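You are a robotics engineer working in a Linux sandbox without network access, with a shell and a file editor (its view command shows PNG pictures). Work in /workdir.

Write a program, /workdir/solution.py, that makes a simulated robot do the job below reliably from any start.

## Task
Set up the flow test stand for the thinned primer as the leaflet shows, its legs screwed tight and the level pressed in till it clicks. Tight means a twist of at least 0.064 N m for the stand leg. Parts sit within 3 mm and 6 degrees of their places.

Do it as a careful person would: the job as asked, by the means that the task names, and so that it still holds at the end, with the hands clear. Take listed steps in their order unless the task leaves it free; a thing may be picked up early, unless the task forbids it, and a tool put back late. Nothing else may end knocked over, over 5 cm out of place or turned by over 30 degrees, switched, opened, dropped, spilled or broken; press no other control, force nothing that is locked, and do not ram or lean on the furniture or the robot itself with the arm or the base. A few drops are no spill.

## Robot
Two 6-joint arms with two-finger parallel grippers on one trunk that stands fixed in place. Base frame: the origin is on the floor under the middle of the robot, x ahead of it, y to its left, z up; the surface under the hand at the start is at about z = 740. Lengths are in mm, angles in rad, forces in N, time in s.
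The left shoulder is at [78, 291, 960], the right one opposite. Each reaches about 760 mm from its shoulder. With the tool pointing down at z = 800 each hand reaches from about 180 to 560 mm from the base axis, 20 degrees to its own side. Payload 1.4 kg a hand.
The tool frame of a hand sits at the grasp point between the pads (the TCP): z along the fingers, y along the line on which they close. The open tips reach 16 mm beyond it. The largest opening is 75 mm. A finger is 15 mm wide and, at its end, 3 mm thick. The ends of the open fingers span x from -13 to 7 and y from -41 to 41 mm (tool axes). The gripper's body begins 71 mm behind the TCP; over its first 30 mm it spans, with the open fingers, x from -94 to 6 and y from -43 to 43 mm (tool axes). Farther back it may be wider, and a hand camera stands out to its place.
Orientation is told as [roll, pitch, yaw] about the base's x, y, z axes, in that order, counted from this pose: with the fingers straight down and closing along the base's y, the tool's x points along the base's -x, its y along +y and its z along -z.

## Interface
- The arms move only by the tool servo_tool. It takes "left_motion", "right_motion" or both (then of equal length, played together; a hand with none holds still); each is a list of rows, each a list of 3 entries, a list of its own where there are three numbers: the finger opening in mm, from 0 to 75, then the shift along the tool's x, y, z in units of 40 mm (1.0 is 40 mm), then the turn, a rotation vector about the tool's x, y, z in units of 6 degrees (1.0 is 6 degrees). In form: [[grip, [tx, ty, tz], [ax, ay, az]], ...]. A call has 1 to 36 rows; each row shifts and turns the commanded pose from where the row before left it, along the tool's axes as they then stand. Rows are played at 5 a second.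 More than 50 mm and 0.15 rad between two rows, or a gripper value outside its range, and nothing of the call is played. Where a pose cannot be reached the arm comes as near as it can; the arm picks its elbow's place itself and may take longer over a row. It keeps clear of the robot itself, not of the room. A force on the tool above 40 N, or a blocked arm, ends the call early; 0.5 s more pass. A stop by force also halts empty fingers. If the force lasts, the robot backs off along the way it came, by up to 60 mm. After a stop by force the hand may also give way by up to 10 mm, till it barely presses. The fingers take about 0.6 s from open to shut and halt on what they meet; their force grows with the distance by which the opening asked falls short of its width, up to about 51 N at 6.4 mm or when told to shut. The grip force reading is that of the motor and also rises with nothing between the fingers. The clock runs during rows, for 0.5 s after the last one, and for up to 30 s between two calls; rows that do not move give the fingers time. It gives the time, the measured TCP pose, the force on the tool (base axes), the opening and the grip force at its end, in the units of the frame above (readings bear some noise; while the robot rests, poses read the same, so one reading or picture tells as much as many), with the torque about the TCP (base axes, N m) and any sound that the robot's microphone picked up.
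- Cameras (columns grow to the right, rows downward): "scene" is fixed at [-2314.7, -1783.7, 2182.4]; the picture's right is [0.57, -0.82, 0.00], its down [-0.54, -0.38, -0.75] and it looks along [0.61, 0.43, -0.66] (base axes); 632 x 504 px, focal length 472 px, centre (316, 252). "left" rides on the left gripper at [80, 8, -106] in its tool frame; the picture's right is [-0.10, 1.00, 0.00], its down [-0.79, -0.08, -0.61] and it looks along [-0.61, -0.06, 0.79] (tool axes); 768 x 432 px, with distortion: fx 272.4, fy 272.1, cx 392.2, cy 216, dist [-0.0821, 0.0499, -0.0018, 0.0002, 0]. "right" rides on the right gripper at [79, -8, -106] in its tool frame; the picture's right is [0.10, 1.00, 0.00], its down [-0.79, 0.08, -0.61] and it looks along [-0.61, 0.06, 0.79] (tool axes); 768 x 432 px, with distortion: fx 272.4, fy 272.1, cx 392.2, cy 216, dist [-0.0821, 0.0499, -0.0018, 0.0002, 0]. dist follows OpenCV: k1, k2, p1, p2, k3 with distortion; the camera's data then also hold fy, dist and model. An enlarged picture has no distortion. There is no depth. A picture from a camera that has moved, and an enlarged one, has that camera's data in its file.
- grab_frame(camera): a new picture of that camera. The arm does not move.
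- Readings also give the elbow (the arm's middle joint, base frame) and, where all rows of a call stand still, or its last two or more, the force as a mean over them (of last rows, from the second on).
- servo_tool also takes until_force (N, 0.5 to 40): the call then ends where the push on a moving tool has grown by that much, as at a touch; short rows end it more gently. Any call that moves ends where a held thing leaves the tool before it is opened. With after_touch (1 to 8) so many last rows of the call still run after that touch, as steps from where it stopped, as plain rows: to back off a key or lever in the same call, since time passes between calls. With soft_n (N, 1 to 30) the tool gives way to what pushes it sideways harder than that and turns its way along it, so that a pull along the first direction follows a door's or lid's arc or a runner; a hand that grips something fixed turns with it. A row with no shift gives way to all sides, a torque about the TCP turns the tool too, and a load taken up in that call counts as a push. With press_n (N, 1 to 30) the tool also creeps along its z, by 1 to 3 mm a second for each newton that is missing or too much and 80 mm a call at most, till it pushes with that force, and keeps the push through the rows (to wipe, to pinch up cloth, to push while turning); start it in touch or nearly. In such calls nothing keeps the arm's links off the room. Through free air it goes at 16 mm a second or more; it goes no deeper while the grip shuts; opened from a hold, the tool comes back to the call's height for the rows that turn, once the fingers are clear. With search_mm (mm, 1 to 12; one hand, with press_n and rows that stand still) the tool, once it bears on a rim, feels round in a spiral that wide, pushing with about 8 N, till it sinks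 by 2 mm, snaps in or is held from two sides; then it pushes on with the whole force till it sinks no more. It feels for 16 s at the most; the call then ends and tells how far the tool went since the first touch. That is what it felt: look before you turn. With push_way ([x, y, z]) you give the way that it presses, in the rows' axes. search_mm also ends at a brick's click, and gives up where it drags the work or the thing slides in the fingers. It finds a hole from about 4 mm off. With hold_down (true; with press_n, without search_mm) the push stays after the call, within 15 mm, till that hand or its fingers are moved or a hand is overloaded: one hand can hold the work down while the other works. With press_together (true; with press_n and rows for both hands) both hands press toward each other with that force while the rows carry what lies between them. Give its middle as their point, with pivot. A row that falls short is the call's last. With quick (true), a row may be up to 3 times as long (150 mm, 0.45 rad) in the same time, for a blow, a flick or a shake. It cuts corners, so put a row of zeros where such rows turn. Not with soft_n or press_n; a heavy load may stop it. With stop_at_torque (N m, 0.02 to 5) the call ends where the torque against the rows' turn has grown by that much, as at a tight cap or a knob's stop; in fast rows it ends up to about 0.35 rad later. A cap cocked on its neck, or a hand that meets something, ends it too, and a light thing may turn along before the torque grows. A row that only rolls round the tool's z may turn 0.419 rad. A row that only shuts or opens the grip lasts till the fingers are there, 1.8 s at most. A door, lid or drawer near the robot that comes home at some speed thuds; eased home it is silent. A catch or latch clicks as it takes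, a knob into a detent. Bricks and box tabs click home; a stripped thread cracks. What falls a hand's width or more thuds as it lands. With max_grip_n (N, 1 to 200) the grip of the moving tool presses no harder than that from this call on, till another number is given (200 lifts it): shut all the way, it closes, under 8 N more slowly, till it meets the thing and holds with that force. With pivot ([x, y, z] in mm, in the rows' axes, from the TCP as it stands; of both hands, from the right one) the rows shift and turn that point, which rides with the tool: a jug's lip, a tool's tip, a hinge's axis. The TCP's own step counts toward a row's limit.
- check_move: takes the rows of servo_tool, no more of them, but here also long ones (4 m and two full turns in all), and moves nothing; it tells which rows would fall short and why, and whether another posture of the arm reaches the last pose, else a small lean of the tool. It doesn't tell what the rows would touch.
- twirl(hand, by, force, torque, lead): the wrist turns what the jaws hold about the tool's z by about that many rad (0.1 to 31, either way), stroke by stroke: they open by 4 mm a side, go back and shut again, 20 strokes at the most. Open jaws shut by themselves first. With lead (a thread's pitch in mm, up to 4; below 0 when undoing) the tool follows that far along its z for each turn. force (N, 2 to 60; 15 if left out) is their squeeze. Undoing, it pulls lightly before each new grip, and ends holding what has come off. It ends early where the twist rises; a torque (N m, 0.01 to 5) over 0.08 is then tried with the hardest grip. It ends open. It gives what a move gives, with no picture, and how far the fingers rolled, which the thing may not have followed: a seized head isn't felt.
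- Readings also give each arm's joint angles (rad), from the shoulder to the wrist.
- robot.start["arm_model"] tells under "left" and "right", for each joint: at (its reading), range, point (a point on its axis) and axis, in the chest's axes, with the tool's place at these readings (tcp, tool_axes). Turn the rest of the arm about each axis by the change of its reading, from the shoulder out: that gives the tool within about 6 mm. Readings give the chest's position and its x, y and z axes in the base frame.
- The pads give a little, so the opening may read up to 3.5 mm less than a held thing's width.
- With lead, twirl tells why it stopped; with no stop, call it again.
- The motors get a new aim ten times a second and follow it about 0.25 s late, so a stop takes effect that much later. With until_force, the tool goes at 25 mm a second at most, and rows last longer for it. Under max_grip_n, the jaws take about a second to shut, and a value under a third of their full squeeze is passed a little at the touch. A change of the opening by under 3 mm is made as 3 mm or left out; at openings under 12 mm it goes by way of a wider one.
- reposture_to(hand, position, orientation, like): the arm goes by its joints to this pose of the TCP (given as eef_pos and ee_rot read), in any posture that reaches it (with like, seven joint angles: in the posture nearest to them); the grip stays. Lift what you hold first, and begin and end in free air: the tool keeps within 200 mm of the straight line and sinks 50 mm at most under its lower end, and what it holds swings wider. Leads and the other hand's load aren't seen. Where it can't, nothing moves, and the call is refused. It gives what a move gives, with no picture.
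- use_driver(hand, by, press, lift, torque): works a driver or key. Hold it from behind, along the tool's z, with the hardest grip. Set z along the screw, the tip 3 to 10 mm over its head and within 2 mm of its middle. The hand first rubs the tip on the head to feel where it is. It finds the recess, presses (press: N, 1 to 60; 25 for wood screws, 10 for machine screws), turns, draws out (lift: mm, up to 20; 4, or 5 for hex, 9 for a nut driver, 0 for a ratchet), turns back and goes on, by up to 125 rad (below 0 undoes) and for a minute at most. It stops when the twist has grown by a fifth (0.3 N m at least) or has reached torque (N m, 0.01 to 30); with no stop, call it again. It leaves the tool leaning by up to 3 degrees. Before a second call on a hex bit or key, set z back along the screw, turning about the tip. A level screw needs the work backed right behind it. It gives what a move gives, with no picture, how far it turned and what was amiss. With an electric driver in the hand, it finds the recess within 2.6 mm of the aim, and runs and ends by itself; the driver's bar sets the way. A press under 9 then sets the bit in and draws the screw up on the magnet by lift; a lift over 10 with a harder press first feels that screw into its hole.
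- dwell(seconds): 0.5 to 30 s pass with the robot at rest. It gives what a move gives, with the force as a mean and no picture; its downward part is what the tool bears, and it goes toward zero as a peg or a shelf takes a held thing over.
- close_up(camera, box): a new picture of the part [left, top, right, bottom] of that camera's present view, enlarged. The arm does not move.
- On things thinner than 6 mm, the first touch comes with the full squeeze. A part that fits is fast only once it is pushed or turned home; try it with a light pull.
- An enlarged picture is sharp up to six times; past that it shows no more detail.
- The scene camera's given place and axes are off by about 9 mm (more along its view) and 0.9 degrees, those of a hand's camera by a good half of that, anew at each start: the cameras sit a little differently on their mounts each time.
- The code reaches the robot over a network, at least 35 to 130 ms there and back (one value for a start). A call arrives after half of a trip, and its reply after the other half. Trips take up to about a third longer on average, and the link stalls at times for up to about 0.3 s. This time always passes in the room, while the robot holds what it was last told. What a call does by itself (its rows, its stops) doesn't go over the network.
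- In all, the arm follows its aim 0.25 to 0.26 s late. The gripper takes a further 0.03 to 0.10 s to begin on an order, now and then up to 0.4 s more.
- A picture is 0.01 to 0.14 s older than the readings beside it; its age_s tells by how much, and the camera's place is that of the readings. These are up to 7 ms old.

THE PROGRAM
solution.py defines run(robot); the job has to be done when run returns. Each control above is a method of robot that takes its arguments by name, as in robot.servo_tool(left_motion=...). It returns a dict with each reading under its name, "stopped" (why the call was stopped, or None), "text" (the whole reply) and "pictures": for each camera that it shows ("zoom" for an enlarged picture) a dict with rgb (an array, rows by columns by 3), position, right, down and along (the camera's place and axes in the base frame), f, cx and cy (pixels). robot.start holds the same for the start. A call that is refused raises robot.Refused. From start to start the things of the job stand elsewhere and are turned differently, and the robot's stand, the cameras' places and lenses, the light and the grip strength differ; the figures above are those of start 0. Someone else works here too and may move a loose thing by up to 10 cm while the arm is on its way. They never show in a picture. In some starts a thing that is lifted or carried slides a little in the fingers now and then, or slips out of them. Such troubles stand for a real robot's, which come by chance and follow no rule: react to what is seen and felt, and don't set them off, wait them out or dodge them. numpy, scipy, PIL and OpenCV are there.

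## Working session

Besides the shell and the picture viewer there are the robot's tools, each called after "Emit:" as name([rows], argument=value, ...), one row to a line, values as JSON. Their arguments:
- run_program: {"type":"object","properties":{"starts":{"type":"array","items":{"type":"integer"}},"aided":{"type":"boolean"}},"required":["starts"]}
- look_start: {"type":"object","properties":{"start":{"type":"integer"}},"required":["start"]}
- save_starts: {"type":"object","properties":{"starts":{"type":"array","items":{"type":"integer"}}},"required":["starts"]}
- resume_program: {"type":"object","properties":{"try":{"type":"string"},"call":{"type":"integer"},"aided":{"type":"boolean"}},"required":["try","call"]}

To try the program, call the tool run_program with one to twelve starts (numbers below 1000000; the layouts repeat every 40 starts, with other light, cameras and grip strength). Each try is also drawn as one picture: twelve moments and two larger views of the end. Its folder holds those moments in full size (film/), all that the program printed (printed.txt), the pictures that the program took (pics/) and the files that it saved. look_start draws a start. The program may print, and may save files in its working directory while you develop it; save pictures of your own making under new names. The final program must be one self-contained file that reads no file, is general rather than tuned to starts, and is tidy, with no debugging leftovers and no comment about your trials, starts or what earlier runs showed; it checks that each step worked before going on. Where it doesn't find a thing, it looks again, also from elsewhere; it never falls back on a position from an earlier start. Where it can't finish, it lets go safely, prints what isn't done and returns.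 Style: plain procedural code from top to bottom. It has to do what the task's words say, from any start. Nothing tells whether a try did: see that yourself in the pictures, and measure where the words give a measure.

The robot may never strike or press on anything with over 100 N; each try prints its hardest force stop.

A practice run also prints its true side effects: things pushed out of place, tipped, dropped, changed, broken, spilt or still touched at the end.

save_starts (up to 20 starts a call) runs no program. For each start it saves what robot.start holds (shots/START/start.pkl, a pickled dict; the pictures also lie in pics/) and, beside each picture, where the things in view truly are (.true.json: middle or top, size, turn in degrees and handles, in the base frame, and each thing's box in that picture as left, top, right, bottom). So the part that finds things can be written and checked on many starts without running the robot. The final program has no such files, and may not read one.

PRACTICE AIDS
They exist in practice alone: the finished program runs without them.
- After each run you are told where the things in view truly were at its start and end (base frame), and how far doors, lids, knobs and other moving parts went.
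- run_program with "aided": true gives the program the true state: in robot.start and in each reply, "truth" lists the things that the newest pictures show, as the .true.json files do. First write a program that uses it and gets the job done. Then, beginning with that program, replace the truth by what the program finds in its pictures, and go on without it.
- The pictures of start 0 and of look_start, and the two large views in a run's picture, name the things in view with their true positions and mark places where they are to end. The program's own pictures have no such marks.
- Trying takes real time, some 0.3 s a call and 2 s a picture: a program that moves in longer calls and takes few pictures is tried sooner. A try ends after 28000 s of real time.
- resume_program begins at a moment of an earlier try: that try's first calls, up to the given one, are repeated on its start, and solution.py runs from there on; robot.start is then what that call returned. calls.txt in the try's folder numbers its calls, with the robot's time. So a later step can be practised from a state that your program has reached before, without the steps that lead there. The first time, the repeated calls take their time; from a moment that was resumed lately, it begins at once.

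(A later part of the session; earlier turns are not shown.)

```bash
cd /workdir; cat src/40_driving.py src/50_seeing.py
```

```text
# ---------------------------------------------------------------- driving the arms

WEIGHTS = np.array([1, 1, 0.45, 40, 40, 40])


class Trouble(Exception):
    """A step did not go as it should."""


class Impasse(Trouble):
    """A step cannot even be begun."""


def read(reply):
    """Takes the joint angles from a reply, refined by its reading of the tool's position."""
    STATE["reply"] = reply
    for hand, side in zip(HANDS, (1, -1)):
        q = np.delete(reply[hand + "_joint angles"], 2) - [0, 0, 0, 0, np.pi / 2, 0]
        q *= [-side, 1, 1, 1, side, -side]
        frames = links(hand, q)
        J = jacobian(frames)[:3]
        q += J.T @ np.linalg.solve(J @ J.T + 6e4 * np.eye(3), reply[hand + "_eef_pos"] - frames[6][:3, 3])
        ARMS[hand].update(q=q, gap=reply[hand + "_finger_gap"])


def wake(robot):
    STATE.clear()
    THINGS.clear()
    STATE.update(robot=robot, errors=np.zeros(len(ERRORS)), doubt=np.diag(ERRORS ** 2), sightings=[],
                 base=shift(0, 0, -740), heard="", fast=set(), lost={}, whim=0.0, errand=[], shunned=[])
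    STATE["first survey"] = [], []
    for hand in HANDS:
        ARMS[hand] = dict(grip=75.0, miss=(np.zeros(6), np.zeros(6)), holds=None)
    read(robot.start)
    for arm in ARMS.values():
        arm["aim"] = arm["q"].copy()


def strides(hand, path):
    """How far the tool shifts and turns from each set of joint angles to the next."""
    T = links(hand, path)[6]
    turns = Rotation.from_matrix(T[1:, :3, :3] @ np.swapaxes(T[:-1, :3, :3], 1, 2))
    return norm(np.diff(T[:, :3, 3], axis=0), axis=1), turns.magnitude()


def paced(hand, path, speed):
    """Joint angles along a path from where the arm stands, one set for each row, easing in and out."""
    path = np.vstack([ARMS[hand]["q"], path])
    fine = np.vstack([np.linspace(a, b, 12, endpoint=False) for a, b in zip(path, path[1:])] + [path[-1]])
    way, turn = strides(hand, fine)
    effort = np.max([way, 270 * turn, 200 * np.abs(np.diff(fine, axis=0)).max(1)], 0)
    covered = np.r_[0, np.cumsum(effort + 1e-9)]
    n = int(covered[-1] / speed) + (4 if covered[-1] > speed / 2 else 1)
    stride = np.minimum(np.minimum(np.arange(n) + 1, n - np.arange(n)), 3)
    marks = np.cumsum(stride) / stride.sum() * covered[-1]
    return np.array([np.interp(marks, covered, column) for column in fine.T]).T


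def lose(hand):
    """Reckons that the held part has fallen straight down."""
    name, grasp = ARMS[hand]["holds"]
    poses = shift(0, 0, -np.arange(0, 400, 2.0)) @ tool(hand) @ grasp
    THINGS[name]["T"] = poses[np.argmax(clearance(poses, THINGS[name]["skin"], scenery(name), 5) < 1)]
    ARMS[hand]["holds"] = None


def filled_in(hand, aims):
    """The aims, with more of them in between wherever a row would be too long."""
    path = np.vstack([ARMS[hand]["aim"], aims])
    way, turn = strides(hand, path)
    extra = np.maximum(way / 47, turn / 0.145).astype(int)
    return np.vstack([np.linspace(a, b, 2 + n)[1:] for a, b, n in zip(path, path[1:], extra)])


def play(hand, aims, **options):
    """Plays a list of aims (joint angles) for a hand, in the steps of 0.1 mm and 0.01 degrees that the robot takes."""
    arm, aims = ARMS[hand], filled_in(hand, aims)
    for first in range(0, len(aims), 36):
        rows, command = [], links(hand, arm["aim"])[6]
        for T in links(hand, aims[first:first + 36])[6]:
            step = inv(command) @ T
            way, turn = step[:3, 3].round(1), Rotation.from_matrix(step[:3, :3]).as_rotvec(degrees=True).round(2)
            rows.append([arm["grip"], (way / 40).tolist(), (turn / 6).tolist()])
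            command = command @ motion(np.r_[way, np.radians(turn)])
        try:
            reply = STATE["robot"].servo_tool(**{hand + "_motion": rows}, **options)
        except STATE["robot"].Refused as reason:
            raise Trouble(f"a move of the {hand} arm was refused: {reason}") from reason
        read(reply)
        arm["aim"] = joints(hand, command)[0]
        STATE["heard"] += reply["text"].partition("heard:")[2].partition("\n")[0]
        if reply["stopped"]:
            arm["aim"] = arm["q"].copy()
            if arm["holds"] and "left the tool" in reply["stopped"]:
                play(hand, [arm["aim"]] * 10, max_grip_n=THINGS[arm["holds"][0]]["force"])
                if arm["gap"] < 0.8:
                    lose(hand)
            raise Trouble(f"the {hand} arm was stopped: {reply['stopped']}")


def set_grip(hand, gap, force=None):
    ARMS[hand]["grip"] = float(np.clip(gap, 0, 75))
    play(hand, [ARMS[hand]["aim"]] * 2, **({"max_grip_n": force} if force else {}))


def follow(hand, path, speed, free=True):
    """Moves through joint angles; each motor is aimed ahead by as much as friction and backlash hold it back."""
    arm = ARMS[hand]
    rows = np.vstack([arm["q"], paced(hand, path, speed)])
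    lean, aims = arm["aim"] - arm["q"], []
    for i in range(1, len(rows)):
        ahead = rows[min(i + 2, len(rows) - 1)] - rows[max(i - 3, 0)]
        way = np.sign(ahead) * (np.abs(ahead) > 0.001)
        drag = FRICTION * np.minimum(0.4 + np.abs(ahead) / FRICTION / 2, 1)
        lean = np.where(way * lean < drag * way ** 2, way * drag, lean)
        aims.append(rows[i] + lean + BACKLASH * (np.clip(lean / FRICTION, -1, 1) - pushing(hand)))
    play(hand, aims + aims[-1:])
    if free:
        lean = arm["aim"] - arm["q"]
        lean += 0.2 * (np.abs(ahead) > 0.01) * (way * FRICTION - lean)
        arm["aim"] = arm["q"] + np.clip(lean, -1.6 * FRICTION, 1.6 * FRICTION)


def line(hand, *goals):
    """The joint angles that take the tool straight from pose to pose."""
    poses = [tool(hand)]
    for goal in goals:
        start = poses[-1]
        step = step_between(start, goal)
        parts = np.linspace(0, 1, 2 + int(norm(step[:3]) / 10 + norm(step[3:]) / 0.1))[1:]
        poses += [motion(part * step, start[:3, 3]) @ start for part in parts]
    q, room = true_joints(hand, np.array(poses))
    if room[1:].min() < min(room[0], 0) - 0.02:
        raise Trouble(f"the {hand} arm does not reach that far")
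    return q[1:] + ARMS[hand]["q"] - q[0]


def nudge(hand, goal, point, free=True):
    """One move toward a pose, minding most a point that rides on the tool; tells how far off the tool was."""
    here = tool(hand) @ point
    miss = WEIGHTS * step_between(here, goal @ point)
    if norm(miss) > 5:
        return follow(hand, line(hand, goal), 8.0, free)
    J = WEIGHTS[:, None] * jacobian(true_links(hand, ARMS[hand]["q"])[:6] + [here])
    follow(hand, [ARMS[hand]["q"] + np.linalg.solve(J.T @ J + 2500 * np.eye(6), J.T @ miss)], 8.0, free)


def glide(hand, goal, within=1.5, point=np.eye(4), rounds=8):
    """Brings the tool straight to a pose in free air."""
    for _ in range(rounds):
        if norm(WEIGHTS * step_between(tool(hand) @ point, goal @ point)) < within:
            break
        nudge(hand, goal, point)


# ---------------------------------------------------------------- pictures, and fitting drawings to their edges

FULL_VIEW = (0, 0, 768, 432)


def snap(hand, box=FULL_VIEW):
    """A picture of a part of the hand camera's view."""
    shot = STATE["robot"].close_up(camera=hand, box=[int(round(side)) for side in box])["pictures"]["zoom"]
    return develop(hand, shot)


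def develop(hand, shot):
    arm = ARMS[hand]
    if "lens" not in arm:
        T = shift(*shot["position"])
        T[:3, :3] = Rotation.from_matrix(np.c_[shot["right"], shot["down"], shot["along"]]).as_matrix()
        arm["lens"] = inv(links(hand, arm["q"])[6]) @ T
    tones = cv2.GaussianBlur(np.sqrt(shot["rgb"].astype(np.float32) + 4), (0, 0), 0.8)
    grain = np.median(norm(tones[::3, 2::3] - tones[::3, :-2:3][:, :tones[0, 2::3].shape[0]], axis=2)) / 2
    T = tool(hand)
    return dict(hand=hand, rgb=shot["rgb"], tones=tones, faint=0.1 + 1.5 * grain, f=shot["f"],
                middle=np.array([shot["cx"], shot["cy"]]) - 0.5, size=np.array(tones.shape[1::-1]),
                cam=T @ arm["lens"], gap=arm["gap"], others=forearm(other(hand)))


def project(pic, points):
    """Pixels and depths of points."""
    own = (points - pic["cam"][:3, 3]) @ pic["cam"][:3, :3]
    return own[..., :2] / np.maximum(own[..., 2:], 1e-3) * pic["f"] + pic["middle"], own[..., 2]


def framed(pic, points, border=3):
    pixels, depth = project(pic, points)
    return (depth > 15) & (pixels > border).all(-1) & (pixels < pic["size"] - 1 - border).all(-1)


def in_the_way(pic):
    """The parts of the robot that may hide things in this picture."""
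    hand = gripper(pic["cam"] @ inv(ARMS[pic["hand"]]["lens"]), pic["gap"] - 0.8)
    hand[0]["solids"] = PALM
    for finger in hand[1:]:
        finger["T"] = finger["T"] @ shift(0.4, 0, 0.4) @ np.diag([1.03, 1.12, 1, 1])
    return hand + pic["others"]


def edges(things, pic, blockers, stride=4.0):
    """Points and directions of the things' edges that the picture shows."""
    eye, found = pic["cam"][:3, 3], [np.zeros((0, 6))]
    for thing in things:
        own_eye = carry(inv(thing["T"]), eye)[0]
        curves = []
        for solid in thing["solids"]:
            if solid["drawn"]:
                away = norm((solid["low"] + solid["high"]) / 2 - own_eye)
                curves += outline(solid, own_eye, max(0.8, stride * away / pic["f"]))
        if curves:
            E = np.vstack(curves)
            found.append(np.c_[carry(thing["T"], E[:, :3]), E[:, 3:] @ thing["T"][:3, :3].T])
    E = np.vstack(found)
    E = E[framed(pic, E[:, :3])]
    return E[~hidden(blockers, eye, E[:, :3])]


def crossings(pic, pixels, normals, reach):
    """Offsets and strengths of the four best edges that cross each normal."""
    offsets = np.arange(-reach - 1, reach + 1.01, 0.5)
    sideways = normals[:, None, ::-1] * [1.5, -1.5]
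    grid = pixels[:, None] + offsets[:, None] * normals[:, None]
    a, b, c = (cv2.remap(pic["tones"], (grid + side * sideways).astype(np.float32), None, cv2.INTER_LINEAR,
                         borderMode=cv2.BORDER_REPLICATE) for side in (-1, 0, 1))
    mean, slant = (a + b + c) / 3, (c - a)[:, 2:-2] / 3
    rise = mean[:, 2:] - mean[:, :-2]
    rise = np.sqrt(np.einsum("ijk,ijk->ij", rise, rise))
    peaks = (rise[:, 1:-1] > rise[:, :-2]) & (rise[:, 1:-1] >= rise[:, 2:])
    peaks = peaks * (rise[:, 1:-1] - 1.2 * np.sqrt(np.einsum("ijk,ijk->ij", slant, slant)))
    best, row = np.argsort(-peaks, axis=1)[:, :4], np.arange(len(pixels))[:, None]
    a, b, c = (rise[row, best + i] for i in range(3))
    strength = np.clip(peaks[row, best] / pic["faint"] - 0.5, 0, None)
    return (offsets[best + 2] + np.clip(0.25 * (a - c) / np.minimum(a - 2 * b + c, -1e-6), -0.3, 0.3),
            strength / (strength + 1))


def measure(pic, E, about, doubt):
    """How edge points move in the picture with a step, and where edges truly lie; in units of tolerance."""
    pixels, depth = project(pic, E[:, :3])
    ahead = project(pic, E[:, :3] + 0.1 * E[:, 3:])[0] - pixels
    normals = ahead[:, ::-1] * [1, -1] / (norm(ahead, axis=1)[:, None] + 1e-9)
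    scale = (pic["f"] / depth)[:, None]
    push = np.c_[normals, -np.sum(normals * (pixels - pic["middle"]), 1) / pic["f"]] @ pic["cam"][:3, :3].T * scale
    J = np.c_[push, np.cross(E[:, :3] - about, push)]
    wander = np.sqrt(np.percentile(np.einsum("ij,jk,ik->i", J, doubt, J), 80))
    offsets, strength = crossings(pic, pixels, normals, round(np.clip(2.5 * wander + 2, 3, 36)))
    tolerance = np.hypot(0.6, 0.13 * scale)
    return J / tolerance, offsets / tolerance, strength


def best_step(J, offsets, strength, expected, prior, doubt, tries):
    """The step that lays most edge points on edges, sought from many beginnings."""
    def match(steps, width, rows=slice(None)):
        miss = (offsets[rows] - (steps @ J[rows].T)[..., None]).astype(np.float32) / np.float32(width)
        return strength[rows] / (1 + miss * miss) ** 2

    known = inv(prior)
    wander = np.sqrt(np.mean(np.einsum("ij,jk,ik->i", J, doubt, J)))
    steps = np.zeros((1, 6))
    if tries > 1:
        few = DICE.permutation(len(J))[:200]
        steps = DICE.normal(size=(60 * tries, 6)) @ np.linalg.cholesky(doubt).T * DICE.uniform(0.3, 1.4, (60 * tries, 1))
        merit = match(steps, 1.5 + 0.2 * wander, few).max(2).sum(1)
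        steps = np.vstack([np.zeros(6), steps[np.argsort(-merit)[:tries]]])
    squares = (J[:, :, None] * J[:, None]).reshape(-1, 36)
    worth = 0.25 / max(1.0, len(J) / 500) ** 0.5
    for width in np.geomspace(2 + 0.25 * wander, 1.5, 7):
        weights = match(steps, width) ** 2
        target = (weights * offsets).sum(2) / (weights.sum(2) + 1e-12)
        weight = np.sqrt(weights.max(2)) * worth * (1.5 / width) ** 2
        sure = (weight @ squares).reshape(-1, 6, 6)
        steps = np.linalg.solve(sure + known, ((weight * target) @ J + known @ expected)[..., None])[..., 0]
    fits = match(steps, 1.5).max(2)
    i = np.argmax(worth * fits.sum(1) - 0.5 * np.einsum("ij,jk,ik->i", steps - expected, known, steps - expected))
    return steps[i], sure[i], fits[i].mean()


def fit(things, pics, prior, about, blockers, rounds=3, tries=12, stride=4.0):
    """The motion that lays the things' edges on the pictures' edges, its information, the fit's quality and size."""
    total, sure, quality, count = np.eye(4), np.zeros((6, 6)), 0.0, 0
    doubt = prior
    for turn in range(rounds):
        moved = [dict(thing, T=total @ thing["T"]) for thing in things]
        pivot = carry(total, about)[0]
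        found = [(pic, edges(moved, pic, blockers(pic, moved), stride)) for pic in pics]
        found = [measure(pic, E, pivot, doubt) for pic, E in found if len(E)]
        count = sum(len(f[0]) for f in found)
        if count < 15:
            return total, np.zeros((6, 6)), 0.0, count
        expected = step_between(total @ shift(*about), shift(*about))
        step, sure, quality = best_step(*(np.vstack(f) for f in zip(*found)), expected, prior, doubt,
                                        tries if turn < rounds - 1 else 1)
        total = motion(step, pivot) @ total
        doubt = inv(sure / 30 + 4 * inv(doubt))
    return total, sure, quality, count


def scenery(*but):
    return [thing for name, thing in THINGS.items() if name not in but]


def find_lens(hand, pics):
    """Finds the camera's true place on the hand from the fingers' outline."""
    arm = ARMS[hand]
    for prior in (spread(5, 0.006), spread(1, 0.004)):
        pics = [dict(pic, cam=arm["lens"]) for pic in pics]
        fingers = [dict(finger, solids=[FINGER_EDGES]) for finger in gripper(np.eye(4), pics[0]["gap"])[1:]]
        T, _, quality, _ = fit(fingers, pics, prior, arm["lens"][:3, 3], lambda pic, moved: [], 4, 30, 3.0)
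        arm["lens"] = inv(T) @ arm["lens"]
    return quality


def locate(pics, rounds=3, tries=8):
    """Finds where the pictures of one hand were taken from, by the fixed things that they show."""
    hand = pics[0]["hand"]
    arm, T = ARMS[hand], tool(hand)
    for pic in pics:
        pic["cam"] = T @ arm["lens"]
    marks = [thing for thing in THINGS.values() if thing.get("fixed")]
    rest = [thing for thing in THINGS.values() if not thing.get("fixed")]
    fixed, sure, quality, count = fit(marks, pics, tool_doubt(hand), T[:3, 3],
                                      lambda pic, moved: moved + rest + in_the_way(pic), rounds, tries, 5.0)
    if quality < 0.25 or count < 60:
        return 0.0
    seen = inv(fixed) @ T
    for pic in pics:
        pic["cam"] = seen @ arm["lens"]
    STATE["sightings"].append((hand, arm["q"], pushing(hand), seen, inv(sure + inv(spread(30, 0.2)))))
    calibrate()
    arm["miss"] = arm["q"], step_between(true_links(hand, arm["q"], pushing(hand))[6], seen)
    return quality


def fit_part(part, pics, prior, known, about=None, tries=12):
    """The part's pose that fits the pictures best, and how well it fits."""
    about = carry(part["T"], part["middle"])[0] if about is None else about
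    moved, _, quality, _ = fit([part], pics, prior, about,
                               lambda pic, moved: moved + known + in_the_way(pic), 4, tries, 4.0)
    return moved @ part["T"], quality
```

```bash
cd /workdir; cat src/55_planning.py src/58_parts.py
```

```text
# ---------------------------------------------------------------- keeping clear of things

TIP_SKIN = skin(FINGER[:3], 4.5)
ROOT_SKIN = skin(FINGER[3:], 8)
BODY_SKINS = [skin(PALM[:1], 10), skin(PALM[1:], 18), skin(CAMERA, 14)]
ARM_BONES = [(1, np.array([[264.0, 0, 0]]), 55), (2, np.linspace((60, 0, 50), (200, 0, 60), 4), 50),
             (3, np.array([[0.0, 0, 0], [74, 0, 0], [74, 0, 50]]), 52)]


def obstacles(hand, *but):
    """What a hand has to keep clear of. A part that has not been found may stand anywhere on the bench."""
    unknown = [block(*BENCH_TOP, 0, 2 * kind(name)["middle"][2] - 12) for name in LOOSE[1:] if name not in THINGS]
    return scenery(*but) + forearm(other(hand)) + [dict(solids=CHEST, T=STATE["base"]), dict(solids=unknown, T=np.eye(4))]


def elbow_room(hand, q, gap, things, enough):
    """How far the fingertips, and the rest of the hand and arm, keep from the things at each set of joint angles."""
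    frames = true_links(hand, q)
    T = frames[6]
    fingers = [T @ np.diag([1, side, 1, 1]) @ shift(0, gap / 2, 0) for side in (1, -1)]
    tips = [clearance(F, TIP_SKIN, things, enough[0]) for F in fingers]
    body = ([clearance(F, ROOT_SKIN, things, enough[1]) for F in fingers]
            + [clearance(T, points, things, enough[1] + 1) - 1 for points in BODY_SKINS]
            + [clearance(frames[link], points, things, enough[1] + r) - r for link, points, r in ARM_BONES])
    return np.min(tips, 0), np.min(body, 0)


def leeway(hand, q, things):
    """How far the arm and what it holds keep from the things at each set of joint angles, and where the tool is."""
    arm = ARMS[hand]
    T = true_links(hand, q)[6]
    least = np.minimum(*elbow_room(hand, q, arm["gap"], things, (30, 30)))
    if arm["holds"]:
        name, grasp = arm["holds"]
        least = np.minimum(least, clearance(T @ grasp, THINGS[name]["skin"], things, 30))
    return least, T[:, :3, 3]


def travel(hand, goal, speed=36.0):
    """Takes the tool to a pose by a way that keeps clear of everything."""
    arm = ARMS[hand]
    STATE["errand"] = [(hand, goal)]
    things = obstacles(hand, *(arm["holds"] or ())[:1])
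    start, end = arm["q"], true_joints(hand, goal)[0]
    (first, last), (here, there) = leeway(hand, np.array([start, end]), things)

    def narrowest(a, b):
        """The least leeway on a stretch, not counting the closeness that its ends bring with them."""
        key = a.tobytes() + b.tobytes()
        if key not in known:
            least, places = leeway(hand, np.linspace(a, b, 3 + int(np.abs(a - b).max() / 0.04)), things)
            excused = np.minimum(first + 0.15 * norm(places - here, axis=1), last + 0.15 * norm(places - there, axis=1))
            known[key] = np.where(least < excused - 2, least, 30).min()
        return known[key]

    def stations(T):
        inward = carry(STATE["base"], SHOULDERS[hand])[0] - T[:3, 3]
        inward = inward * [1, 1, 0] / norm(inward[:2])
        poses = [T] + [shift(*(up * Z + back * inward)) @ T @ shift(0, 0, -out)
                       for up in (0, 50, 110, 180, 260) for back, out in ((0, 0), (0, 50), (70, 0), (150, 0))][1:]
        q, room = true_joints(hand, np.array(poses))
        return q[1:][room[1:] > 0.03]

    known, home = {}, true_joints(hand, rest_pose(hand))[0]
    ways = [[start, a, b, end] for a in [start, *stations(tool(hand))] for b in [end, *stations(goal)]]
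    ways += [[a, b, home, c, d] for a, b, c, d in ways]
    ways.sort(key=lambda way: norm(np.diff(way, axis=0) * [2, 2, 1.5, 1, 1, 0.5], axis=1).sum())
    for margin, pace in ((26, speed), (14, speed / 2), (5, speed / 3), (1, speed / 4)):
        for way in ways:
            stretches = [(a, b) for a, b in zip(way, way[1:]) if a is not b]
            if all(narrowest(a, b) > margin for a, b in stretches[:1] + stretches[:0:-1]):
                return follow(hand, [b for a, b in stretches], pace)
    raise Trouble(f"the {hand} arm finds no free way")


def park(*hands):
    """Takes the hands out of each other's way, to where they overlook the bench."""
    for hand in hands:
        if norm(WEIGHTS * step_between(tool(hand), rest_pose(hand))) > 25:
            travel(hand, rest_pose(hand))


def rest_pose(hand):
    side = 1 if hand == "left" else -1
    return STATE["base"] @ hand_pose(280, side * 270, 1030, 0.1, 0.0)


# ---------------------------------------------------------------- choosing grips

PAD = hull([(x, y, z) for x, z in ((5.5, 14.5), (-3.5, 14.5), (-27, -11), (5.5, -11)) for y in (-50, 50)])
HEADINGS = spin(2, np.radians(np.arange(0, 360, 15)))


def grips(zones, ways=(0,), headings=HEADINGS[:1]):
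    """Tool frames in a part's frame, by the finger gap, with how well each holds.

    A zone is a line along the part's axis, midway between the fingers: its place in the part's frame,
    its lower and upper end, the heading of the hand, and the width between the fingers.
    The ways are the tilts of the part (degrees) for which the hand comes from above.
    """
    found = {}
    for (x, y, low, high, heading, width), way in product(zones, np.radians(ways)):
        zone = shift(x, y, (low + high) / 2) @ spin(2, heading) @ spin(1, -way)
        half = (high - low) / 2
        lines = carry(spin(1, way), [(side, 0, z) for side in (-2, 2) for z in np.arange(0.25 - half, half, 0.5)])
        top = abs(np.cos(way)) * half
        depths = (6.5, 10, 17, 27) if top > 13 else (6.5, 10, 17) if top > 1 else (4.5, 8, 14)
        for pitch, depth in product(np.radians(np.arange(-30, 71, 10)), depths):
            G = hand_pose(0, 0, 0, pitch, 0)
            tries = shift(np.arange(-22.0, 23), 0, top - depth - carry(G, PAD["corners"])[:, 2].min()) @ G
            inside = distance(PAD, carry(inv(tries), lines).reshape(-1, 3)).reshape(len(tries), 2, -1)
            touch = np.clip(-inside, 0, 1.5).sum(2).min(1) / 3
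            deep = carry(inv(tries), (0, 0, top - 3))[:, 0, 2] < -4
            i = np.argmax(np.convolve(np.minimum(touch, max(14, depth - 3)) - 9 * deep, [1, 2, 3, 2, 1], "same"))
            if touch[i] > 3:
                hold = np.interp(touch[i], (0, 12, 17, 24), (0, 2, 2, 2.6))
                found.setdefault(width, []).extend((H @ zone @ tries[i], hold) for H in headings)
    return {width: tuple(np.array(column) for column in zip(*rows)) for width, rows in found.items()}


def rolled_grips(part):
    """The usual grips with the hand tipped sideways, to get past things that stand close by."""
    rolls = spin(0, np.array([-0.2, -0.1, 0.1, 0.2]))[:, None, None]
    turns = turns_of(part)[::2, None]
    return {width: ((turns @ G @ rolls).reshape(-1, 4, 4), np.tile(hold, 4 * len(turns)))
            for width, (G, hold) in part["grips"].items()}


def low_grips(part):
    """Pinches across the level's head with the hand far forward and rolled, so that its camera clears the bench."""
    pitch, heading, roll, ahead, up = (grid.ravel() for grid in np.meshgrid(
        np.radians(np.arange(45, 66, 2.5)), np.radians(np.arange(-50, 51, 5)), np.radians(np.arange(-65, 66, 5)),
        (7.0, 10.0), np.arange(0, 17, 2.0)))
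    T = hand_pose(*carry(part["T"], (0, 0, 14.5))[0], pitch, heading) @ spin(2, roll) @ shift(0, 0, -ahead)
    return {22: (inv(part["T"]) @ backed(T, up[:, None]), 8 - up - 0.8 * ahead - 16 * T[:, 2, 1] ** 2)}


def backed(T, height):
    """Tool frames drawn back upward, the way that the open fingers come to a part."""
    way = Z - T[..., 2:3, 1] * T[..., :3, 1]
    way = height * way / (norm(way, axis=-1, keepdims=True) + 1e-9)
    return shift(*np.moveaxis(way, -1, 0)) @ T


def rate(hand, T, gap, things, heights=(0, 14, 32, 55), slack=0.0):
    """How well the hand can stand at each pose and come to it from above; -99 where it cannot."""
    shape, T = T.shape[:-2], T.reshape(-1, 4, 4)
    good = np.flatnonzero((T[:, 2, 2] < 0.2) & (np.abs(T[:, 2, 1]) < 0.55 + 0.3 * slack))
    worst = np.ones((3, len(T)))
    for height in heights:
        room = true_joints(hand, backed(T[good], height))[1]
        worst[0, good] = np.minimum(worst[0, good], room / 0.3)
        good = good[room > 0.06 - 0.02 * slack]
    for height in heights:
        if len(good):
            tips, body = elbow_room(hand, true_joints(hand, backed(T[good], height))[0], gap, things, (3.5, 15))
            worst[1:, good] = np.minimum(worst[1:, good], [(tips + slack) / (3.5 + slack), (body + slack) / (15 + slack)])
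            good = good[(tips + slack > 0.8) & (body + slack > 3)]
    q, eye = true_joints(hand, T[good])[0], carry(T[good], (80, 0, -106))[:, 0]
    merit = np.full(len(T), -99.0)
    merit[good] = (np.sqrt(worst[:, good]).sum(0) * 1.5 - 0.8 * (tilt(T[good]) - 2.75) ** 2
                   - 2 * T[good, 2, 1] ** 2 - q ** 2 @ [0.3, 0, 0, 0, 0.2, 0.05] - 0.05 * np.maximum(35 - eye[:, 2], 0))
    for _, pose in filter(lambda errand: errand[0] == hand, STATE["shunned"]):
        unlike = np.sum((T - pose)[:, :2, 3] ** 2, 1) / 70 ** 2 + np.sum((T - pose)[:, :3, :3] ** 2, (1, 2)) / 0.4
        merit -= 1.2 * np.exp(-unlike)
    return merit.reshape(shape)


def turns_of(part):
    """The turns that leave a part as it is."""
    return HEADINGS if part["round"] else np.eye(4)[None]


def chances(name, T, spare=8, slack=0.0, choice=None):
    """For each hand and grip in turn: how well it takes or leaves the part at this pose, and the tool in its frame."""
    part, merits, tools = THINGS[name], [], []
    for hand, (width, (G, hold)) in product(HANDS, (choice or part["grips"]).items()):
        G = G[None] if choice else turns_of(part)[:, None] @ G
        things = obstacles(hand, name)
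        merit = rate(hand, T @ G, width + spare, things + [dict(part, T=T)], slack=slack)
        good = merit > -50
        merit[good] = np.minimum(merit[good], rate(hand, T @ G[good], width, things, (0,), slack))
        merit += hold / 2
        merits.append(merit.max(0))
        tools += [dict(hand=hand, width=width, grip=G[turn, i]) for i, turn in enumerate(merit.argmax(0))]
    return np.concatenate(merits) + STATE["whim"] * DICE.normal(size=len(tools)) / 3, tools


def any_grip(name):
    """The best way to get hold of a part that is hard to get at."""
    part = THINGS[name]
    odd = low_grips if name == "level" else rolled_grips
    for spare, slack, slanted in ((8, 0, False), (5, 1, False), (7, 1, True), (5, 2.5, False), (5, 2.5, True)):
        merits, tools = chances(name, part["T"], spare, slack, odd(part) if slanted else None)
        if merits.max() > -20:
            return dict(tools[merits.argmax()], slanted=slanted)
    raise Impasse(f"no hand can get at the {name}")


def resting(part, x, y, heading, lean, floor=0.0):
    """A part's frame where it rests with its middle over a point, leaning toward the heading."""
    T = spin(2, heading) @ spin(1, lean) @ shift(*-part["middle"])
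    return shift(x, y, floor - carry(T, part["skin"])[..., 2].min(-1)) @ T


def stop_tilts(part):
    """The tilts at which a part may be set down on its way; a flat one that lies right way up is kept so."""
    return np.radians(part["stops"] if part["round"] or tilt(part["T"]) > 0.7 else [0])


def free_spots(name):
    """Places on the bench with room for a part and the hand, the handiest first."""
    x, y = np.meshgrid(np.arange(-190, 250, 20.0), np.arange(-370, 380, 20.0))
    spots, size = shift(x.ravel(), y.ravel(), 4), THINGS[name]["size"]
    room = clearance(spots, np.array([[0, 0, 0], [0, 0, 20.0]]), scenery(name, "room"), size + 60)
    spots = spots[:, :3, 3]
    away = norm((spots - carry(STATE["base"], (340, 0, 740))) * [1.4, 1, 0], axis=1)
    merit = room - 0.2 * away + 10 * STATE["whim"] * DICE.normal(size=len(spots))
    merit[(room < 12 + (20 if name.startswith("leg") else size)) | (away > 520)] = -np.inf
    for _ in range(5):
        spot = spots[merit.argmax()]
        merit[norm(spots - spot, axis=1) < 110] -= 1000
        yield spot[:2]


def free_poses(name, spot, lean, floor=0.0):
    """The poses with that tilt in which a part has room over a spot."""
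    part = THINGS[name]
    headings = np.radians(np.arange(0, 360, 30) if lean or not part["round"] else [0])
    poses = resting(part, *spot, headings, lean, floor)
    return poses[clearance(poses, part["skin"], scenery(name, "room"), 15) > 12]


def next_move(name, goals):
    """The first move of the best way to bring a part to one of the goals, with up to two stops in between."""
    part = THINGS[name]
    first, tools = chances(name, part["T"])
    ends = np.array([chances(name, goal)[0] - 0.2 * (goal - goals[0])[2, 3] for goal in goals])
    last = ends.max(0)
    if (first + last).max() > 0:
        best = (first + last).argmax()
        return dict(tools[best], goal=goals[ends[:, best].argmax()], final=True)
    if min(first.max(), last.max()) < -20:
        return None
    stops, merits = [part["T"]], [np.full(len(first), -99.0)]
    for spot in free_spots(name):
        stops += [T for lean in stop_tilts(part) for T in free_poses(name, spot, lean)]
        merits += [chances(name, T)[0] for T in stops[len(merits):]]
        M = np.array(merits)
        there, onward = (M + first).max(1), (M + last).max(1)
        between = (M[:, None] + M).max(2)
        ways = np.minimum(there, np.maximum(onward, np.minimum(between, onward).max(1) - 4))
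        if ways.max() > 6:
            break
    if ways.max() < -4:
        return None
    best = np.argmax(ways + 0.1 * (there + np.maximum(onward, 0)))
    return dict(tools[(M[best] + first).argmax()], goal=stops[best], final=False)


# ---------------------------------------------------------------- the loose parts

# Colours as hue, width of hue, least and most saturation, and most brightness.
SHINY, GREY, BLACK = (0, 181, 0, 1, 1), (0, 181, 0, 0.33, 1), (0, 181, 0, 0.5, 0.17)
RED, YELLOW, LIME = (3, 17, 0.5, 1, 1), (45, 20, 0.42, 1, 1), (70, 18, 0.4, 1, 1)
BRASS, BLUE, BROWN = (37, 19, 0.42, 1, 1), (212, 25, 0.3, 1, 1), (25, 20, 0.3, 1, 1)


def part(solids, colour, marks=(), is_round=True, streaks=(), **more):
    """A part with its colour, and with marks of other colours: each a colour and points on its surface."""
    points = skin(solids, 7)
    middle = Z * points[:, 2].max() / 2
    return dict(more, solids=solids, skin=points, middle=middle, size=norm(points - middle, axis=1).max(),
                colour=colour, marks=marks, round=is_round, streaks=streaks)


def patch(x, y, z, r):
    return np.array([(x + r * np.cos(a), y + r * np.sin(a), z) for a in np.arange(12) * np.pi / 6])


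ANY_WAY = (0, 90, 180, 270)
SIDEWAYS = (np.pi / 2, -np.pi / 2)
WATCH_SIDES = ([(x, 0, 3, 14.5, way, 44) for x in (-17, 0, 17) for way in (0, np.pi)]
               + [(0, y, 3, 14.5, way, 60) for y in (-9, 0, 9) for way in SIDEWAYS])

# Each part: the squeeze that it needs, the tilts (degrees) at which it rests, those at which it may be set down.
PARTS = {
    "leaflet": part(LEAFLET, GREY, is_round=False, rests=[0], hints=[(240.0, 0, 130)]),
    "ring": part(RING, BLACK, [(BRASS, patch(*SOCKET, 10.8, 7.5))], False, force=200, rests=[0], stops=[0],
                 hints=[(*RING_REST, 24.0)],
                 grips=grips([(46, 0, 0, 8, way, 44) for way in SIDEWAYS], headings=HEADINGS)),
    "leg": part(LEG, SHINY, streaks=[turned([(r, 3), (r, 108)]) for r in (1.7, 5)], force=200,
                rests=[0, 9, 89], stops=[0, 89], hints=[(*peg, 68.0) for peg in LEG_PEGS],
                grips=grips([(0, 0, 81, 110, 0, 18)], ANY_WAY)),
    "sieve": part(SIEVE, RED, force=15, rests=[0, 12, 53, 90, 180], stops=[0, 53, 90],
                  grips=grips([(0, 0, 12, 28, 0, 58)], ANY_WAY)),
    "stopwatch": part(WATCH, YELLOW, [(RED, patch(-14, 10, 18.1, 2.5))], False, force=25, rests=[0], stops=[0, 90, 270],
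                      grips=grips(WATCH_SIDES, (0, 180))),
    "cup": part(CUP, GREY, force=30, rests=[0, 48, 82, 180], stops=[0, 82, 48],
                grips=grips([(0, 0, 50, 66, 0, 58)], ANY_WAY)),
    "beaker": part(BEAKER, GREY, force=15, rests=[0, 90, 180], stops=[0, 90],
                   grips=grips([(0, 0, 40, 60, 0, 52)] + [(25, 0, 44, 60, way, 2) for way in SIDEWAYS], ANY_WAY)),
    "level": part(LEVEL, BRASS, [(LIME, patch(0, 0, 21.1, 6.5))], force=25, rests=[0, 50, 90, 180], stops=[90, 110],
                  hollows=[(-70.0, -240, 17), (30.0, -240, 17), (0.0, 0, 22)],
                  grips=grips([(0, 0, 8.5, 20.5, 0, 22)], ANY_WAY)),
}
LOOSE = ["leaflet", "sieve", "stopwatch", "ring", "leg 1", "leg 2", "leg 3", "beaker", "cup", "level"]


def kind(name):
    return PARTS[name.split()[0]]
```

```bash
cd /workdir; cat src/60_finding.py src/72_looking.py
```

```text
# ---------------------------------------------------------------- finding the bench and the things on it

def tint(pic, colour):
    """Where the picture has that colour."""
    if colour not in pic:
        rgb = cv2.GaussianBlur(pic["rgb"].astype(np.float32) / 255, (0, 0), 0.8)
        h, s, v = np.moveaxis(cv2.cvtColor(rgb, cv2.COLOR_RGB2HSV), 2, 0)
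        hue, width, least, most, light = colour
        s = s * (s * v > 0.07)
        pic[colour] = np.float32((np.abs((h - hue + 180) % 360 - 180) < width) & (least <= s) & (s <= most) & (v <= light))
    return pic[colour]


def lookup(pic, image, points):
    """The image's values where the points appear."""
    u, v = np.moveaxis(np.clip(project(pic, points)[0].round(), 0, pic["size"] - 1).astype(int), -1, 0)
    return image[v, u] * framed(pic, points, 0)


def find_bench(pics):
    """Puts the bench frame roughly in place by the blue plate and the brown boards beside it."""
    x, y = np.meshgrid(np.arange(-100, 1200, 8.0), np.arange(-900, 900, 8.0), indexing="ij")
    ground = carry(STATE["base"], np.stack([x, y, 748 + 0 * x], -1))
    blue, brown = (np.mean([lookup(pic, tint(pic, colour), ground) for pic in pics], 0) for colour in (BLUE, BROWN))
    u, v = np.meshgrid(*[np.arange(-344, 345, 8.0)] * 2, indexing="ij")

    def stamp(solids, turn):
        own = carry(spin(2, -turn), np.stack([u, v, 5 + 0 * u], -1)).reshape(-1, 3)
        d = np.min([distance(dict(s, planes=s["planes"][s["planes"][:, 2] == 0]), own) for s in solids], 0)
        return np.select([d < 0, d < 25], [1, -0.5]).reshape(u.shape).astype(np.float32)

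    best = (0, None)
    for turn in np.radians(np.arange(-90, 91, 4)):
        merit = (cv2.filter2D(blue, -1, stamp(BASE_PLATE[:1], turn))
                 + 0.3 * cv2.filter2D(brown, -1, stamp([LEG_TRAY[0], HOLDER_STRIP[0]], turn)))
        i = np.unravel_index(merit.argmax(), merit.shape)
        if merit[i] > best[0]:
            best = merit[i], shift(x[i], y[i], 740) @ spin(2, turn)
    if best[0] < 120:
        return False
    STATE["base"] = inv(best[1])
    STATE["errors"][:] = 0
    STATE["doubt"] = np.diag(np.r_[12, 12, 4, 0.002, 0.002, 0.04, ERRORS[6:]] ** 2)
    STATE["sightings"].clear()
    for name, solids in (("plate", BASE_PLATE), ("leg tray", LEG_TRAY), ("holders", HOLDER_STRIP),
                         ("gun tray", GUN_TRAY)):
        THINGS[name] = dict(solids=solids, T=np.eye(4), fixed=True, board=True)
    for name, solids in (("room", ROOM), ("gun", SPRAY_GUN), ("rests", RESTS)):
        THINGS[name] = dict(solids=solids, T=np.eye(4))
    return True


def ridges(tones, faint):
    """How clearly an edge passes each pixel, for eight directions of its normal."""
    dx, dy = (cv2.Sobel(tones, -1, *order, scale=0.125) for order in ((1, 0), (0, 1)))
    rises = np.array([norm(dx * np.cos(a) + dy * np.sin(a), axis=2) for a in np.arange(8) * np.pi / 8], np.float32)
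    strength = np.clip((rises - 1.5 * np.roll(rises, 4, 0)) / np.float32(faint) - 0.5, 0, None)
    return strength / (strength + 1.5)


def covered(pic, things):
    """Where in the picture the things are."""
    u, v = np.meshgrid(*(np.arange(1.5, n, 4) for n in pic["size"]))
    rays = np.stack([u - pic["middle"][0], v - pic["middle"][1], pic["f"] + 0 * u], -1) * 1500 / pic["f"]
    mask = hidden(things, pic["cam"][:3, 3], carry(pic["cam"], rays.reshape(-1, 3))).reshape(u.shape)
    return cv2.dilate(cv2.resize(mask.astype(np.float32), tuple(pic["size"])), np.ones((5, 5)))


def off_boards(pic):
    """Where the picture shows none of the boards, and where none of their edges."""
    if "plain" not in pic:
        boards = [thing for thing in THINGS.values() if "board" in thing]
        pic["plain"] = 1 - covered(pic, boards), np.ones(pic["size"][::-1], np.float32)
        for pixel in project(pic, edges(boards, pic, boards, 1.5)[:, :3])[0]:
            cv2.circle(pic["plain"][1], pixel.round().astype(int), 2, 0.0, -1)
    return pic["plain"]


def evidence(part, grid, pics, known):
    """How much the pictures show something like the part at each point, where no known thing accounts for it."""
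    votes, voices = np.zeros(len(grid)), np.full(len(grid), 0.6)
    for pic in pics:
        eye, robot = pic["cam"][:3, 3], in_the_way(pic)
        bare, unlined = off_boards(pic)
        clear = unlined * (1 - covered(pic, [thing for thing in known if "board" not in thing] + robot))
        like = cv2.blur(tint(pic, part["colour"]), (3, 3))
        if part["colour"] not in (RED, BLACK):
            like *= cv2.dilate(unlined * ridges(pic["tones"], pic["faint"]).max(0), np.ones((5, 5))) * (0.6 + 0.4 * bare)
        like += sum(2 * tint(pic, colour) for colour, _ in part["marks"])
        rows = np.flatnonzero(framed(pic, grid))
        rows = rows[~hidden(known + robot, eye, grid[rows])]
        blur = 0.5 * min(part["size"], 50) * pic["f"] / eye[2]
        for total, image in ((votes, like * clear), (voices, clear)):
            total[rows] += lookup(pic, cv2.GaussianBlur(image, (0, 0), blur), grid[rows])
    return votes / voices * (1 - grid[:, 2] / 400)


def spots(part, pics, known):
    """The points with the most evidence of the part, not counting what the first survey showed there too."""
    (x0, x1, y0, y1), pace = BENCH_TOP, min(part["size"] / 2.5, 12)
    grid = np.stack(np.meshgrid(np.arange(x0, x1 - 100, pace), np.arange(y0, y1, pace), [12.0, 28, 48, 72, 105, 140]), -1)
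    grid = grid.reshape(-1, 3)
    merit = evidence(part, grid, pics, known) - 0.8 * evidence(part, grid, *STATE["first survey"])
    while merit.max() > 0.03:
        spot = grid[merit.argmax()]
        yield spot
        merit[norm((grid - spot) * [1, 1, 0.6], axis=1) < min(1.2 * part["size"], 45)] = 0


def aimed(pic, part, spot, known):
    """What a picture tells around a spot, as seen straight on: eight layers of edges, then one for each colour."""
    eye = pic["cam"][:3, 3]
    ahead = (spot - eye) / norm(spot - eye)
    right = np.cross(pic["cam"][:3, 1], ahead)
    right /= norm(right)
    pace = max(part["size"] / 26, 0.6)
    view = dict(cam=shift(*eye), f=norm(spot - eye) / pace, middle=np.array([64, 64]), size=np.array([128, 128]))
    view["cam"][:3, :3] = np.c_[right, np.cross(ahead, right), ahead]
    u, v = np.meshgrid(*[np.arange(-64, 64) * pace] * 2)
    plane = spot + u[..., None] * right + v[..., None] * view["cam"][:3, 1]
    before = (eye + (plane[::2, ::2] - eye) * (1 - 0.3 * part["size"] / norm(spot - eye))).reshape(-1, 3)
    shown = framed(pic, before) & ~hidden(known + in_the_way(pic), eye, before)
    shown = cv2.erode(cv2.resize(shown.reshape(64, 64).astype(np.float32), (128, 128)), np.ones((3, 3)))
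    pixels = project(pic, plane)[0].astype(np.float32)
    detail = pic["f"] / view["f"]

    def warped(image):
        return cv2.remap(cv2.GaussianBlur(image, (0, 0), 0.4 * detail), pixels, None, cv2.INTER_LINEAR,
                         borderMode=cv2.BORDER_REPLICATE)

    bare, unlined = off_boards(pic)
    lines = ridges(warped(pic["tones"]), 0.5 * pic["faint"] * min(detail, 1))
    lines = np.array([cv2.blur(cv2.dilate(layer, np.ones((2, 2))), (2, 2), anchor=(0, 0)) for layer in lines])
    usual = np.array([cv2.GaussianBlur(layer, (0, 0), 6) for layer in lines])
    lines = (lines - 0.08 - (usual + usual.mean(0)) / 2) * (warped(unlined) if detail < 3 else 1)
    own = tint(pic, part["colour"])
    colours = [warped((part["colour"] not in (SHINY, GREY)) * 0.4 * own * bare - 0.6 * (1 - own))]
    colours += [warped(tint(pic, colour)) - 0.3 for colour, _ in part["marks"]]
    return dict(view, layers=(np.concatenate([lines, colours]) * shown).ravel(), shown=shown[44:84, 44:84].mean(),
                worth=shown[44:84, 44:84].mean() * min(detail, 1.5))


def likeness(part, T, view, offsets):
    """How much the view looks like the part at this pose, shifted by each of the offsets."""
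    thing = dict(part, T=T)
    E = np.vstack([edges([thing], view, [thing], 4.0), edges([dict(solids=part["streaks"], T=T)], view, [], 4.0)])
    pixels = project(view, E[:, :3])[0]
    du, dv = (project(view, E[:, :3] + 0.1 * E[:, 3:])[0] - pixels).T
    paint = [carry(T, part["middle"] + 0.9 * (part["skin"][::len(part["skin"]) // 25] - part["middle"]))]
    for _, points in part["marks"]:
        points = carry(T, points)
        paint.append(points[~hidden([thing], view["cam"][:3, 3], points)])
    layers = [np.round(np.arctan2(du, -dv) * 8 / np.pi) % 8] + [[8 + i] * len(p) for i, p in enumerate(paint)]
    cells = np.concatenate(layers) * 128 ** 2 + np.vstack([pixels, project(view, np.vstack(paint))[0]]).round() @ [1, 128]
    middle = carry(T, part["middle"])
    moves = (project(view, middle + offsets)[0] - project(view, middle)[0]).round() @ [1, 128]
    return view["layers"].take((cells + moves[:, None]).astype(int), mode="clip").sum(1)


def views_of(part, spot, pics, known):
    """The best four views of a spot."""
    views = [aimed(pic, part, spot, known) for pic in pics if framed(pic, spot[None], -40)[0]]
    return sorted(views, key=lambda view: -view["worth"])[:4]


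def poses_at(part, spot, views, leans):
    """The poses near a spot that look most like the part, no two of them turned alike; the best first."""
    steps = np.arange(-9, 10) * max(part["size"] / 16, 1.2)
    found = []
    for lean in np.radians(leans):
        headings = np.linspace(0, 360, 1 + int(max(24, 0.7 * part["size"]) * (np.sin(lean) if part["round"] else 1)), False)
        for T in resting(part, *spot[:2], np.radians(headings), lean):
            floors = spot[2] - carry(T, part["middle"])[0, 2] + np.arange(-12, 13, 6)
            offsets = np.stack(np.meshgrid(steps, steps, np.r_[0, 3, 6, 12, 18, floors[floors > 20]]), -1).reshape(-1, 3)
            merit = sum(likeness(part, T, view, offsets) for view in views) - 0.3 * np.minimum(offsets[:, 2], 30)
            found.append((merit.max(), shift(*offsets[merit.argmax()]) @ T))
    poses, axes = [], np.s_[:3, 2 * part["round"]:3]
    for merit, T in sorted(found, key=lambda pose: -pose[0]):
        if all(norm((T - better)[axes]) > 0.2 for _, better in poses):
            poses.append((merit, T))
    return poses


def settled(part, T, within=0.06):
    """The pose made true to the way that the part rests, where it comes close to that."""
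    middle, leans = carry(T, part["middle"])[0], np.radians(part["rests"])
    error = leans[np.abs(leans - tilt(T)).argmin()] - tilt(T)
    heading = spin(2, np.arctan2(T[1, 2], T[0, 2]))
    if abs(error) < within:
        T = motion(np.r_[0, 0, 0, error * heading[:3, 1]], middle) @ T
    if part["round"] and np.sin(tilt(T)) > 0.1:
        T = shift(*T[:3, 3]) @ heading @ spin(1, tilt(T))
    points = carry(T, part["skin"])
    floors = [thing for thing in THINGS.values() if "skin" not in thing]
    gap = clearance(np.eye(4)[None], points[points[:, 2] < points[:, 2].min() + 1.5], floors, 10)[0]
    return shift(0, 0, -gap * (abs(gap) < 4.5)) @ T


def proof(part, pics, known, tries):
    """How sure it is that the part stands near its pose, and that pose as fitted to the pictures."""
    T, quality = fit_part(part, pics, spread(max(part["size"] / 20, 2), 0.1), known, tries=tries)
    gap = min(carry(T, part["skin"])[:, 2].min(), clearance(T[None], part["skin"], known, 10)[0])
    if abs(gap) > 8 or clearance(T[None], part["middle"][None], known, 1)[0] < 0:
        return 0.0, T
    alike = sum(likeness(part, T, view, np.zeros((1, 3)))[0]
                for view in views_of(part, carry(T, part["middle"])[0], pics, known))
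    return max(alike, 0) * (quality - 0.15) * (1.6 if part["streaks"] else 1), T


def best_pose(part, spot, pics, known, leans, effort):
    """How sure it is that the part lies near a spot, and its pose there."""
    views = views_of(part, spot, pics, known)
    poses = poses_at(part, spot, views, leans) if views else []
    found = [proof(dict(part, T=T), pics, known, effort + 2) for merit, T in poses[:effort]
             if merit > max(0.6 * poses[0][0], 5)]
    for _ in range(effort // 3 if found else 0):
        found.append(proof(dict(part, T=max(found, key=lambda pose: pose[0])[1]), pics, known, effort + 2))
    return max(found, key=lambda pose: pose[0], default=(0.0, shift(*spot)))


# ---------------------------------------------------------------- looking around

# Where the left hand goes to overlook the bench (base frame): x, y, z, pitch and heading. The right one mirrors it.
OUTLOOKS = [(375, 120, 1060, 0.35, -0.15), (280, 130, 990, 0.0, -0.1), (330, 290, 980, 0.15, -0.25),
            (470, 190, 1030, 0.45, -0.45), (440, 300, 1040, 0.5, 0.0)]
FINGER_VIEW = (160, 130, 620, 388)
ANY_TILT = np.arange(0, 181, 10)


def outlook(hand, place):
    side = 1 if hand == "left" else -1
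    return hand_pose(*np.multiply(place, [1, side, 1, 1, side]))


def find_bearings():
    """Finds the cameras' places on the hands, and the robot's place at the bench."""
    for place in OUTLOOKS:
        for hand in HANDS:
            follow(hand, [joints(hand, outlook(hand, place))[0]], 30)
            if "lens" not in ARMS[hand]:
                find_lens(hand, [snap(hand, FINGER_VIEW)])
                set_grip(hand, 0)
        pics = [snap(hand) for hand in HANDS]
        if find_bench(pics) and min(locate([pic], 5, 40) for pic in pics) > 0.33:
            return
    raise Trouble("the base plate is not to be seen")


def survey(astray):
    """Pictures of the whole bench, from the outlooks or from places that far beside them."""
    pics = []
    for hand in HANDS:
        set_grip(hand, 0)
    for place in OUTLOOKS:
        for hand in HANDS:
            pose = STATE["base"] @ outlook(hand, place + astray * DICE.uniform(-1, 1, 5) * [1, 1, 0.3, 0.004, 0.004])
            q, room = true_joints(hand, pose[None])
            if room[0] > 0.03 and leeway(hand, q, obstacles(hand))[0][0] > 25:
                travel(hand, pose)
                pics.append(snap(hand))
                locate(pics[-1:])
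    return pics


def peer(point, size, views=2):
    """Close pictures of what lies around a point, from as many different sides."""
    around = point + size * np.array([(x, y, 0.2) for x in (-0.6, 0, 0.6) for y in (-0.6, 0, 0.6)])
    poses = np.array([hand_pose(*point, pitch, heading) @ shift(-aside, 0, -back)
                      for pitch in np.radians(np.arange(-25, 51, 15)) for heading in np.radians(np.arange(-80, 81, 20))
                      for aside, back in ((20, 115), (5, 190))])
    park(*HANDS)
    choices = []
    for hand in HANDS:
        q, room = true_joints(hand, poses)
        good = np.flatnonzero(room > 0.1)
        for i in good[leeway(hand, q[good], obstacles(hand))[0] > 28] if len(good) else ():
            eye = (poses[i] @ ARMS[hand]["lens"])[:3, 3]
            seen = 1 - hidden(scenery(), eye, around).mean()
            choices.append([3 * seen - norm(eye - point) / 150, hand, poses[i], (eye - point) / norm(eye - point)])
    pics = []
    for _ in range(min(views, len(choices))):
        _, hand, pose, way = max(choices, key=lambda choice: choice[0] + 0.5 * choice[3][2])
        for choice in choices:
            choice[0] -= 4 * max(0.7 - norm(choice[3] - way), 0)
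        park(other(hand))
        set_grip(hand, 0)
        travel(hand, pose)
        pics += look(hand, point + size * np.r_[np.eye(3), -np.eye(3)], 20)[:1]
    return pics


def novelty(part, sure, T):
    """How sure a find is, less how much the first survey looked like the part at that pose too."""
    pics, known = STATE["first survey"]
    return sure - max(proof(dict(part, T=T), pics, known, 6)[0], 0) if pics else sure


def search(name, pics, seen):
    """Looks for a part in the pictures, and from close by where they leave doubt, unless that spot has been seen."""
    part, known, found = kind(name), scenery("room"), []
    taken = [thing["T"][:2, 3] for thing in THINGS.values() if "skin" in thing]
    hints = [np.array(spot) for spot in part.get("hints", ()) if all(norm(place - spot[:2]) > 15 for place in taken)]
    if name in STATE["lost"]:
        hints += [STATE["lost"][name] + part["size"] * np.array([x, y, 0]) for x, y in product((0, -1, 1), repeat=2)]
    for spot in chain(hints, islice(spots(part, pics, known), 20)):
        usual = len(found) < len(hints) and name not in STATE["lost"]
        sure, T = best_pose(part, spot, pics, known, [0] if usual else part["rests"], 4)
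        found.append((novelty(part, sure, T), T, carry(T, part["middle"])[0]) if sure > 3 else (3, T, spot))
        sure, T, _ = max(found, key=lambda pose: pose[0])
        if name not in STATE["lost"] and sure > (4.5 if usual else 24 if len(found) > 3 else 45):
            return T
        if sure > 30 and len(found) > 3:
            break
    found += [(6, None, np.array(spot)) for spot in part.get("hollows", ())]
    found += [(10, None, STATE["lost"][name])] if name in STATE["lost"] else []
    queue, limit = [spot for _, _, spot in sorted(found, key=lambda pose: pose[0])], len(seen) + 4
    while queue and len(seen) < limit:
        spot = queue.pop()
        if all(norm(spot - old) > part["size"] / 3 + 6 for old in seen):
            seen.append(spot)
            sure, T = best_pose(part, spot, peer(spot, part["size"] + 15), known, np.union1d(part["rests"], ANY_TILT), 16)
            if novelty(part, sure, T) > 11:
                middle = carry(T, part["middle"])[0]
                if norm(middle - spot) < part["size"] / 3 + 6:
                    return T
                queue.append(middle)
                limit += 1
    return None


def confirm(name, pics):
    """Makes sure that a part is still where it was, and forgets it if it is gone."""
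    part = THINGS[name]
    T, quality = fit_part(part, pics, spread(2, 0.03), scenery(name))
    if part.get("placed") and not (quality > 0.27 and near(part, T, part["T"])):
        close = peer(carry(part["T"], part["middle"])[0], part["size"] + 10)
        T, quality = fit_part(part, close, spread(2, 0.03), scenery(name))
    if quality < 0.27:
        STATE["lost"][name] = carry(part["T"], part["middle"])[0]
        del THINGS[name]
    elif not (part.get("placed") and near(part, T, part["T"])):
        part.update(T=settled(part, T), placed=False)


def reconsider(name):
    """Takes a fresh look at a part from other sides, and keeps the pose that fits best."""
    part, known = THINGS[name], scenery("room", name)
    spot = carry(part["T"], part["middle"])[0]
    pics = peer(spot, part["size"] + 15)
    sure, T = proof(part, pics, known, 18)
    rival, pose = best_pose(part, spot, pics, known, np.union1d(part["rests"], ANY_TILT), 16)
    if max(sure, rival) > 8:
        part["T"] = pose if rival > 1.15 * sure else T


def find_all():
    """Makes sure where every loose thing is: those that are gone from their places are sought anew."""
    seen = {name: [] for name in LOOSE}
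    for attempt in range(4):
        pics = survey(10 * attempt + 10 * STATE["whim"])
        for name in [name for name in LOOSE if name in THINGS and not THINGS[name].get("fixed")]:
            confirm(name, pics)
        for name in [name for name in LOOSE if name not in THINGS]:
            part, T = kind(name), search(name, pics, seen[name])
            if T is not None:
                THINGS[name] = dict(part, T=settled(part, T))
                refit(name, pics, spread([1, 1, 0.1], [0.002, 0.002, 0.02 * (not part["round"])]))
        if all(name in THINGS for name in LOOSE):
            if not STATE["lost"]:
                STATE["first survey"] = pics, [dict(thing) for thing in scenery("room")]
            return
    raise Impasse("these are not to be seen: " + ", ".join(name for name in LOOSE if name not in THINGS))


def near(part, T, goal, share=1.0):
    """Whether a part at this pose counts as sitting at the goal, using up no more than that share of the latitude."""
    step = step_between(goal @ shift(*part["middle"]), T @ shift(*part["middle"]))
    lean = tilt(inv(goal) @ T) if part["round"] else norm(step[3:])
    return max(norm(step[:2]) / 4.5, abs(step[2]) / 3.6, lean / 0.075) < share
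```

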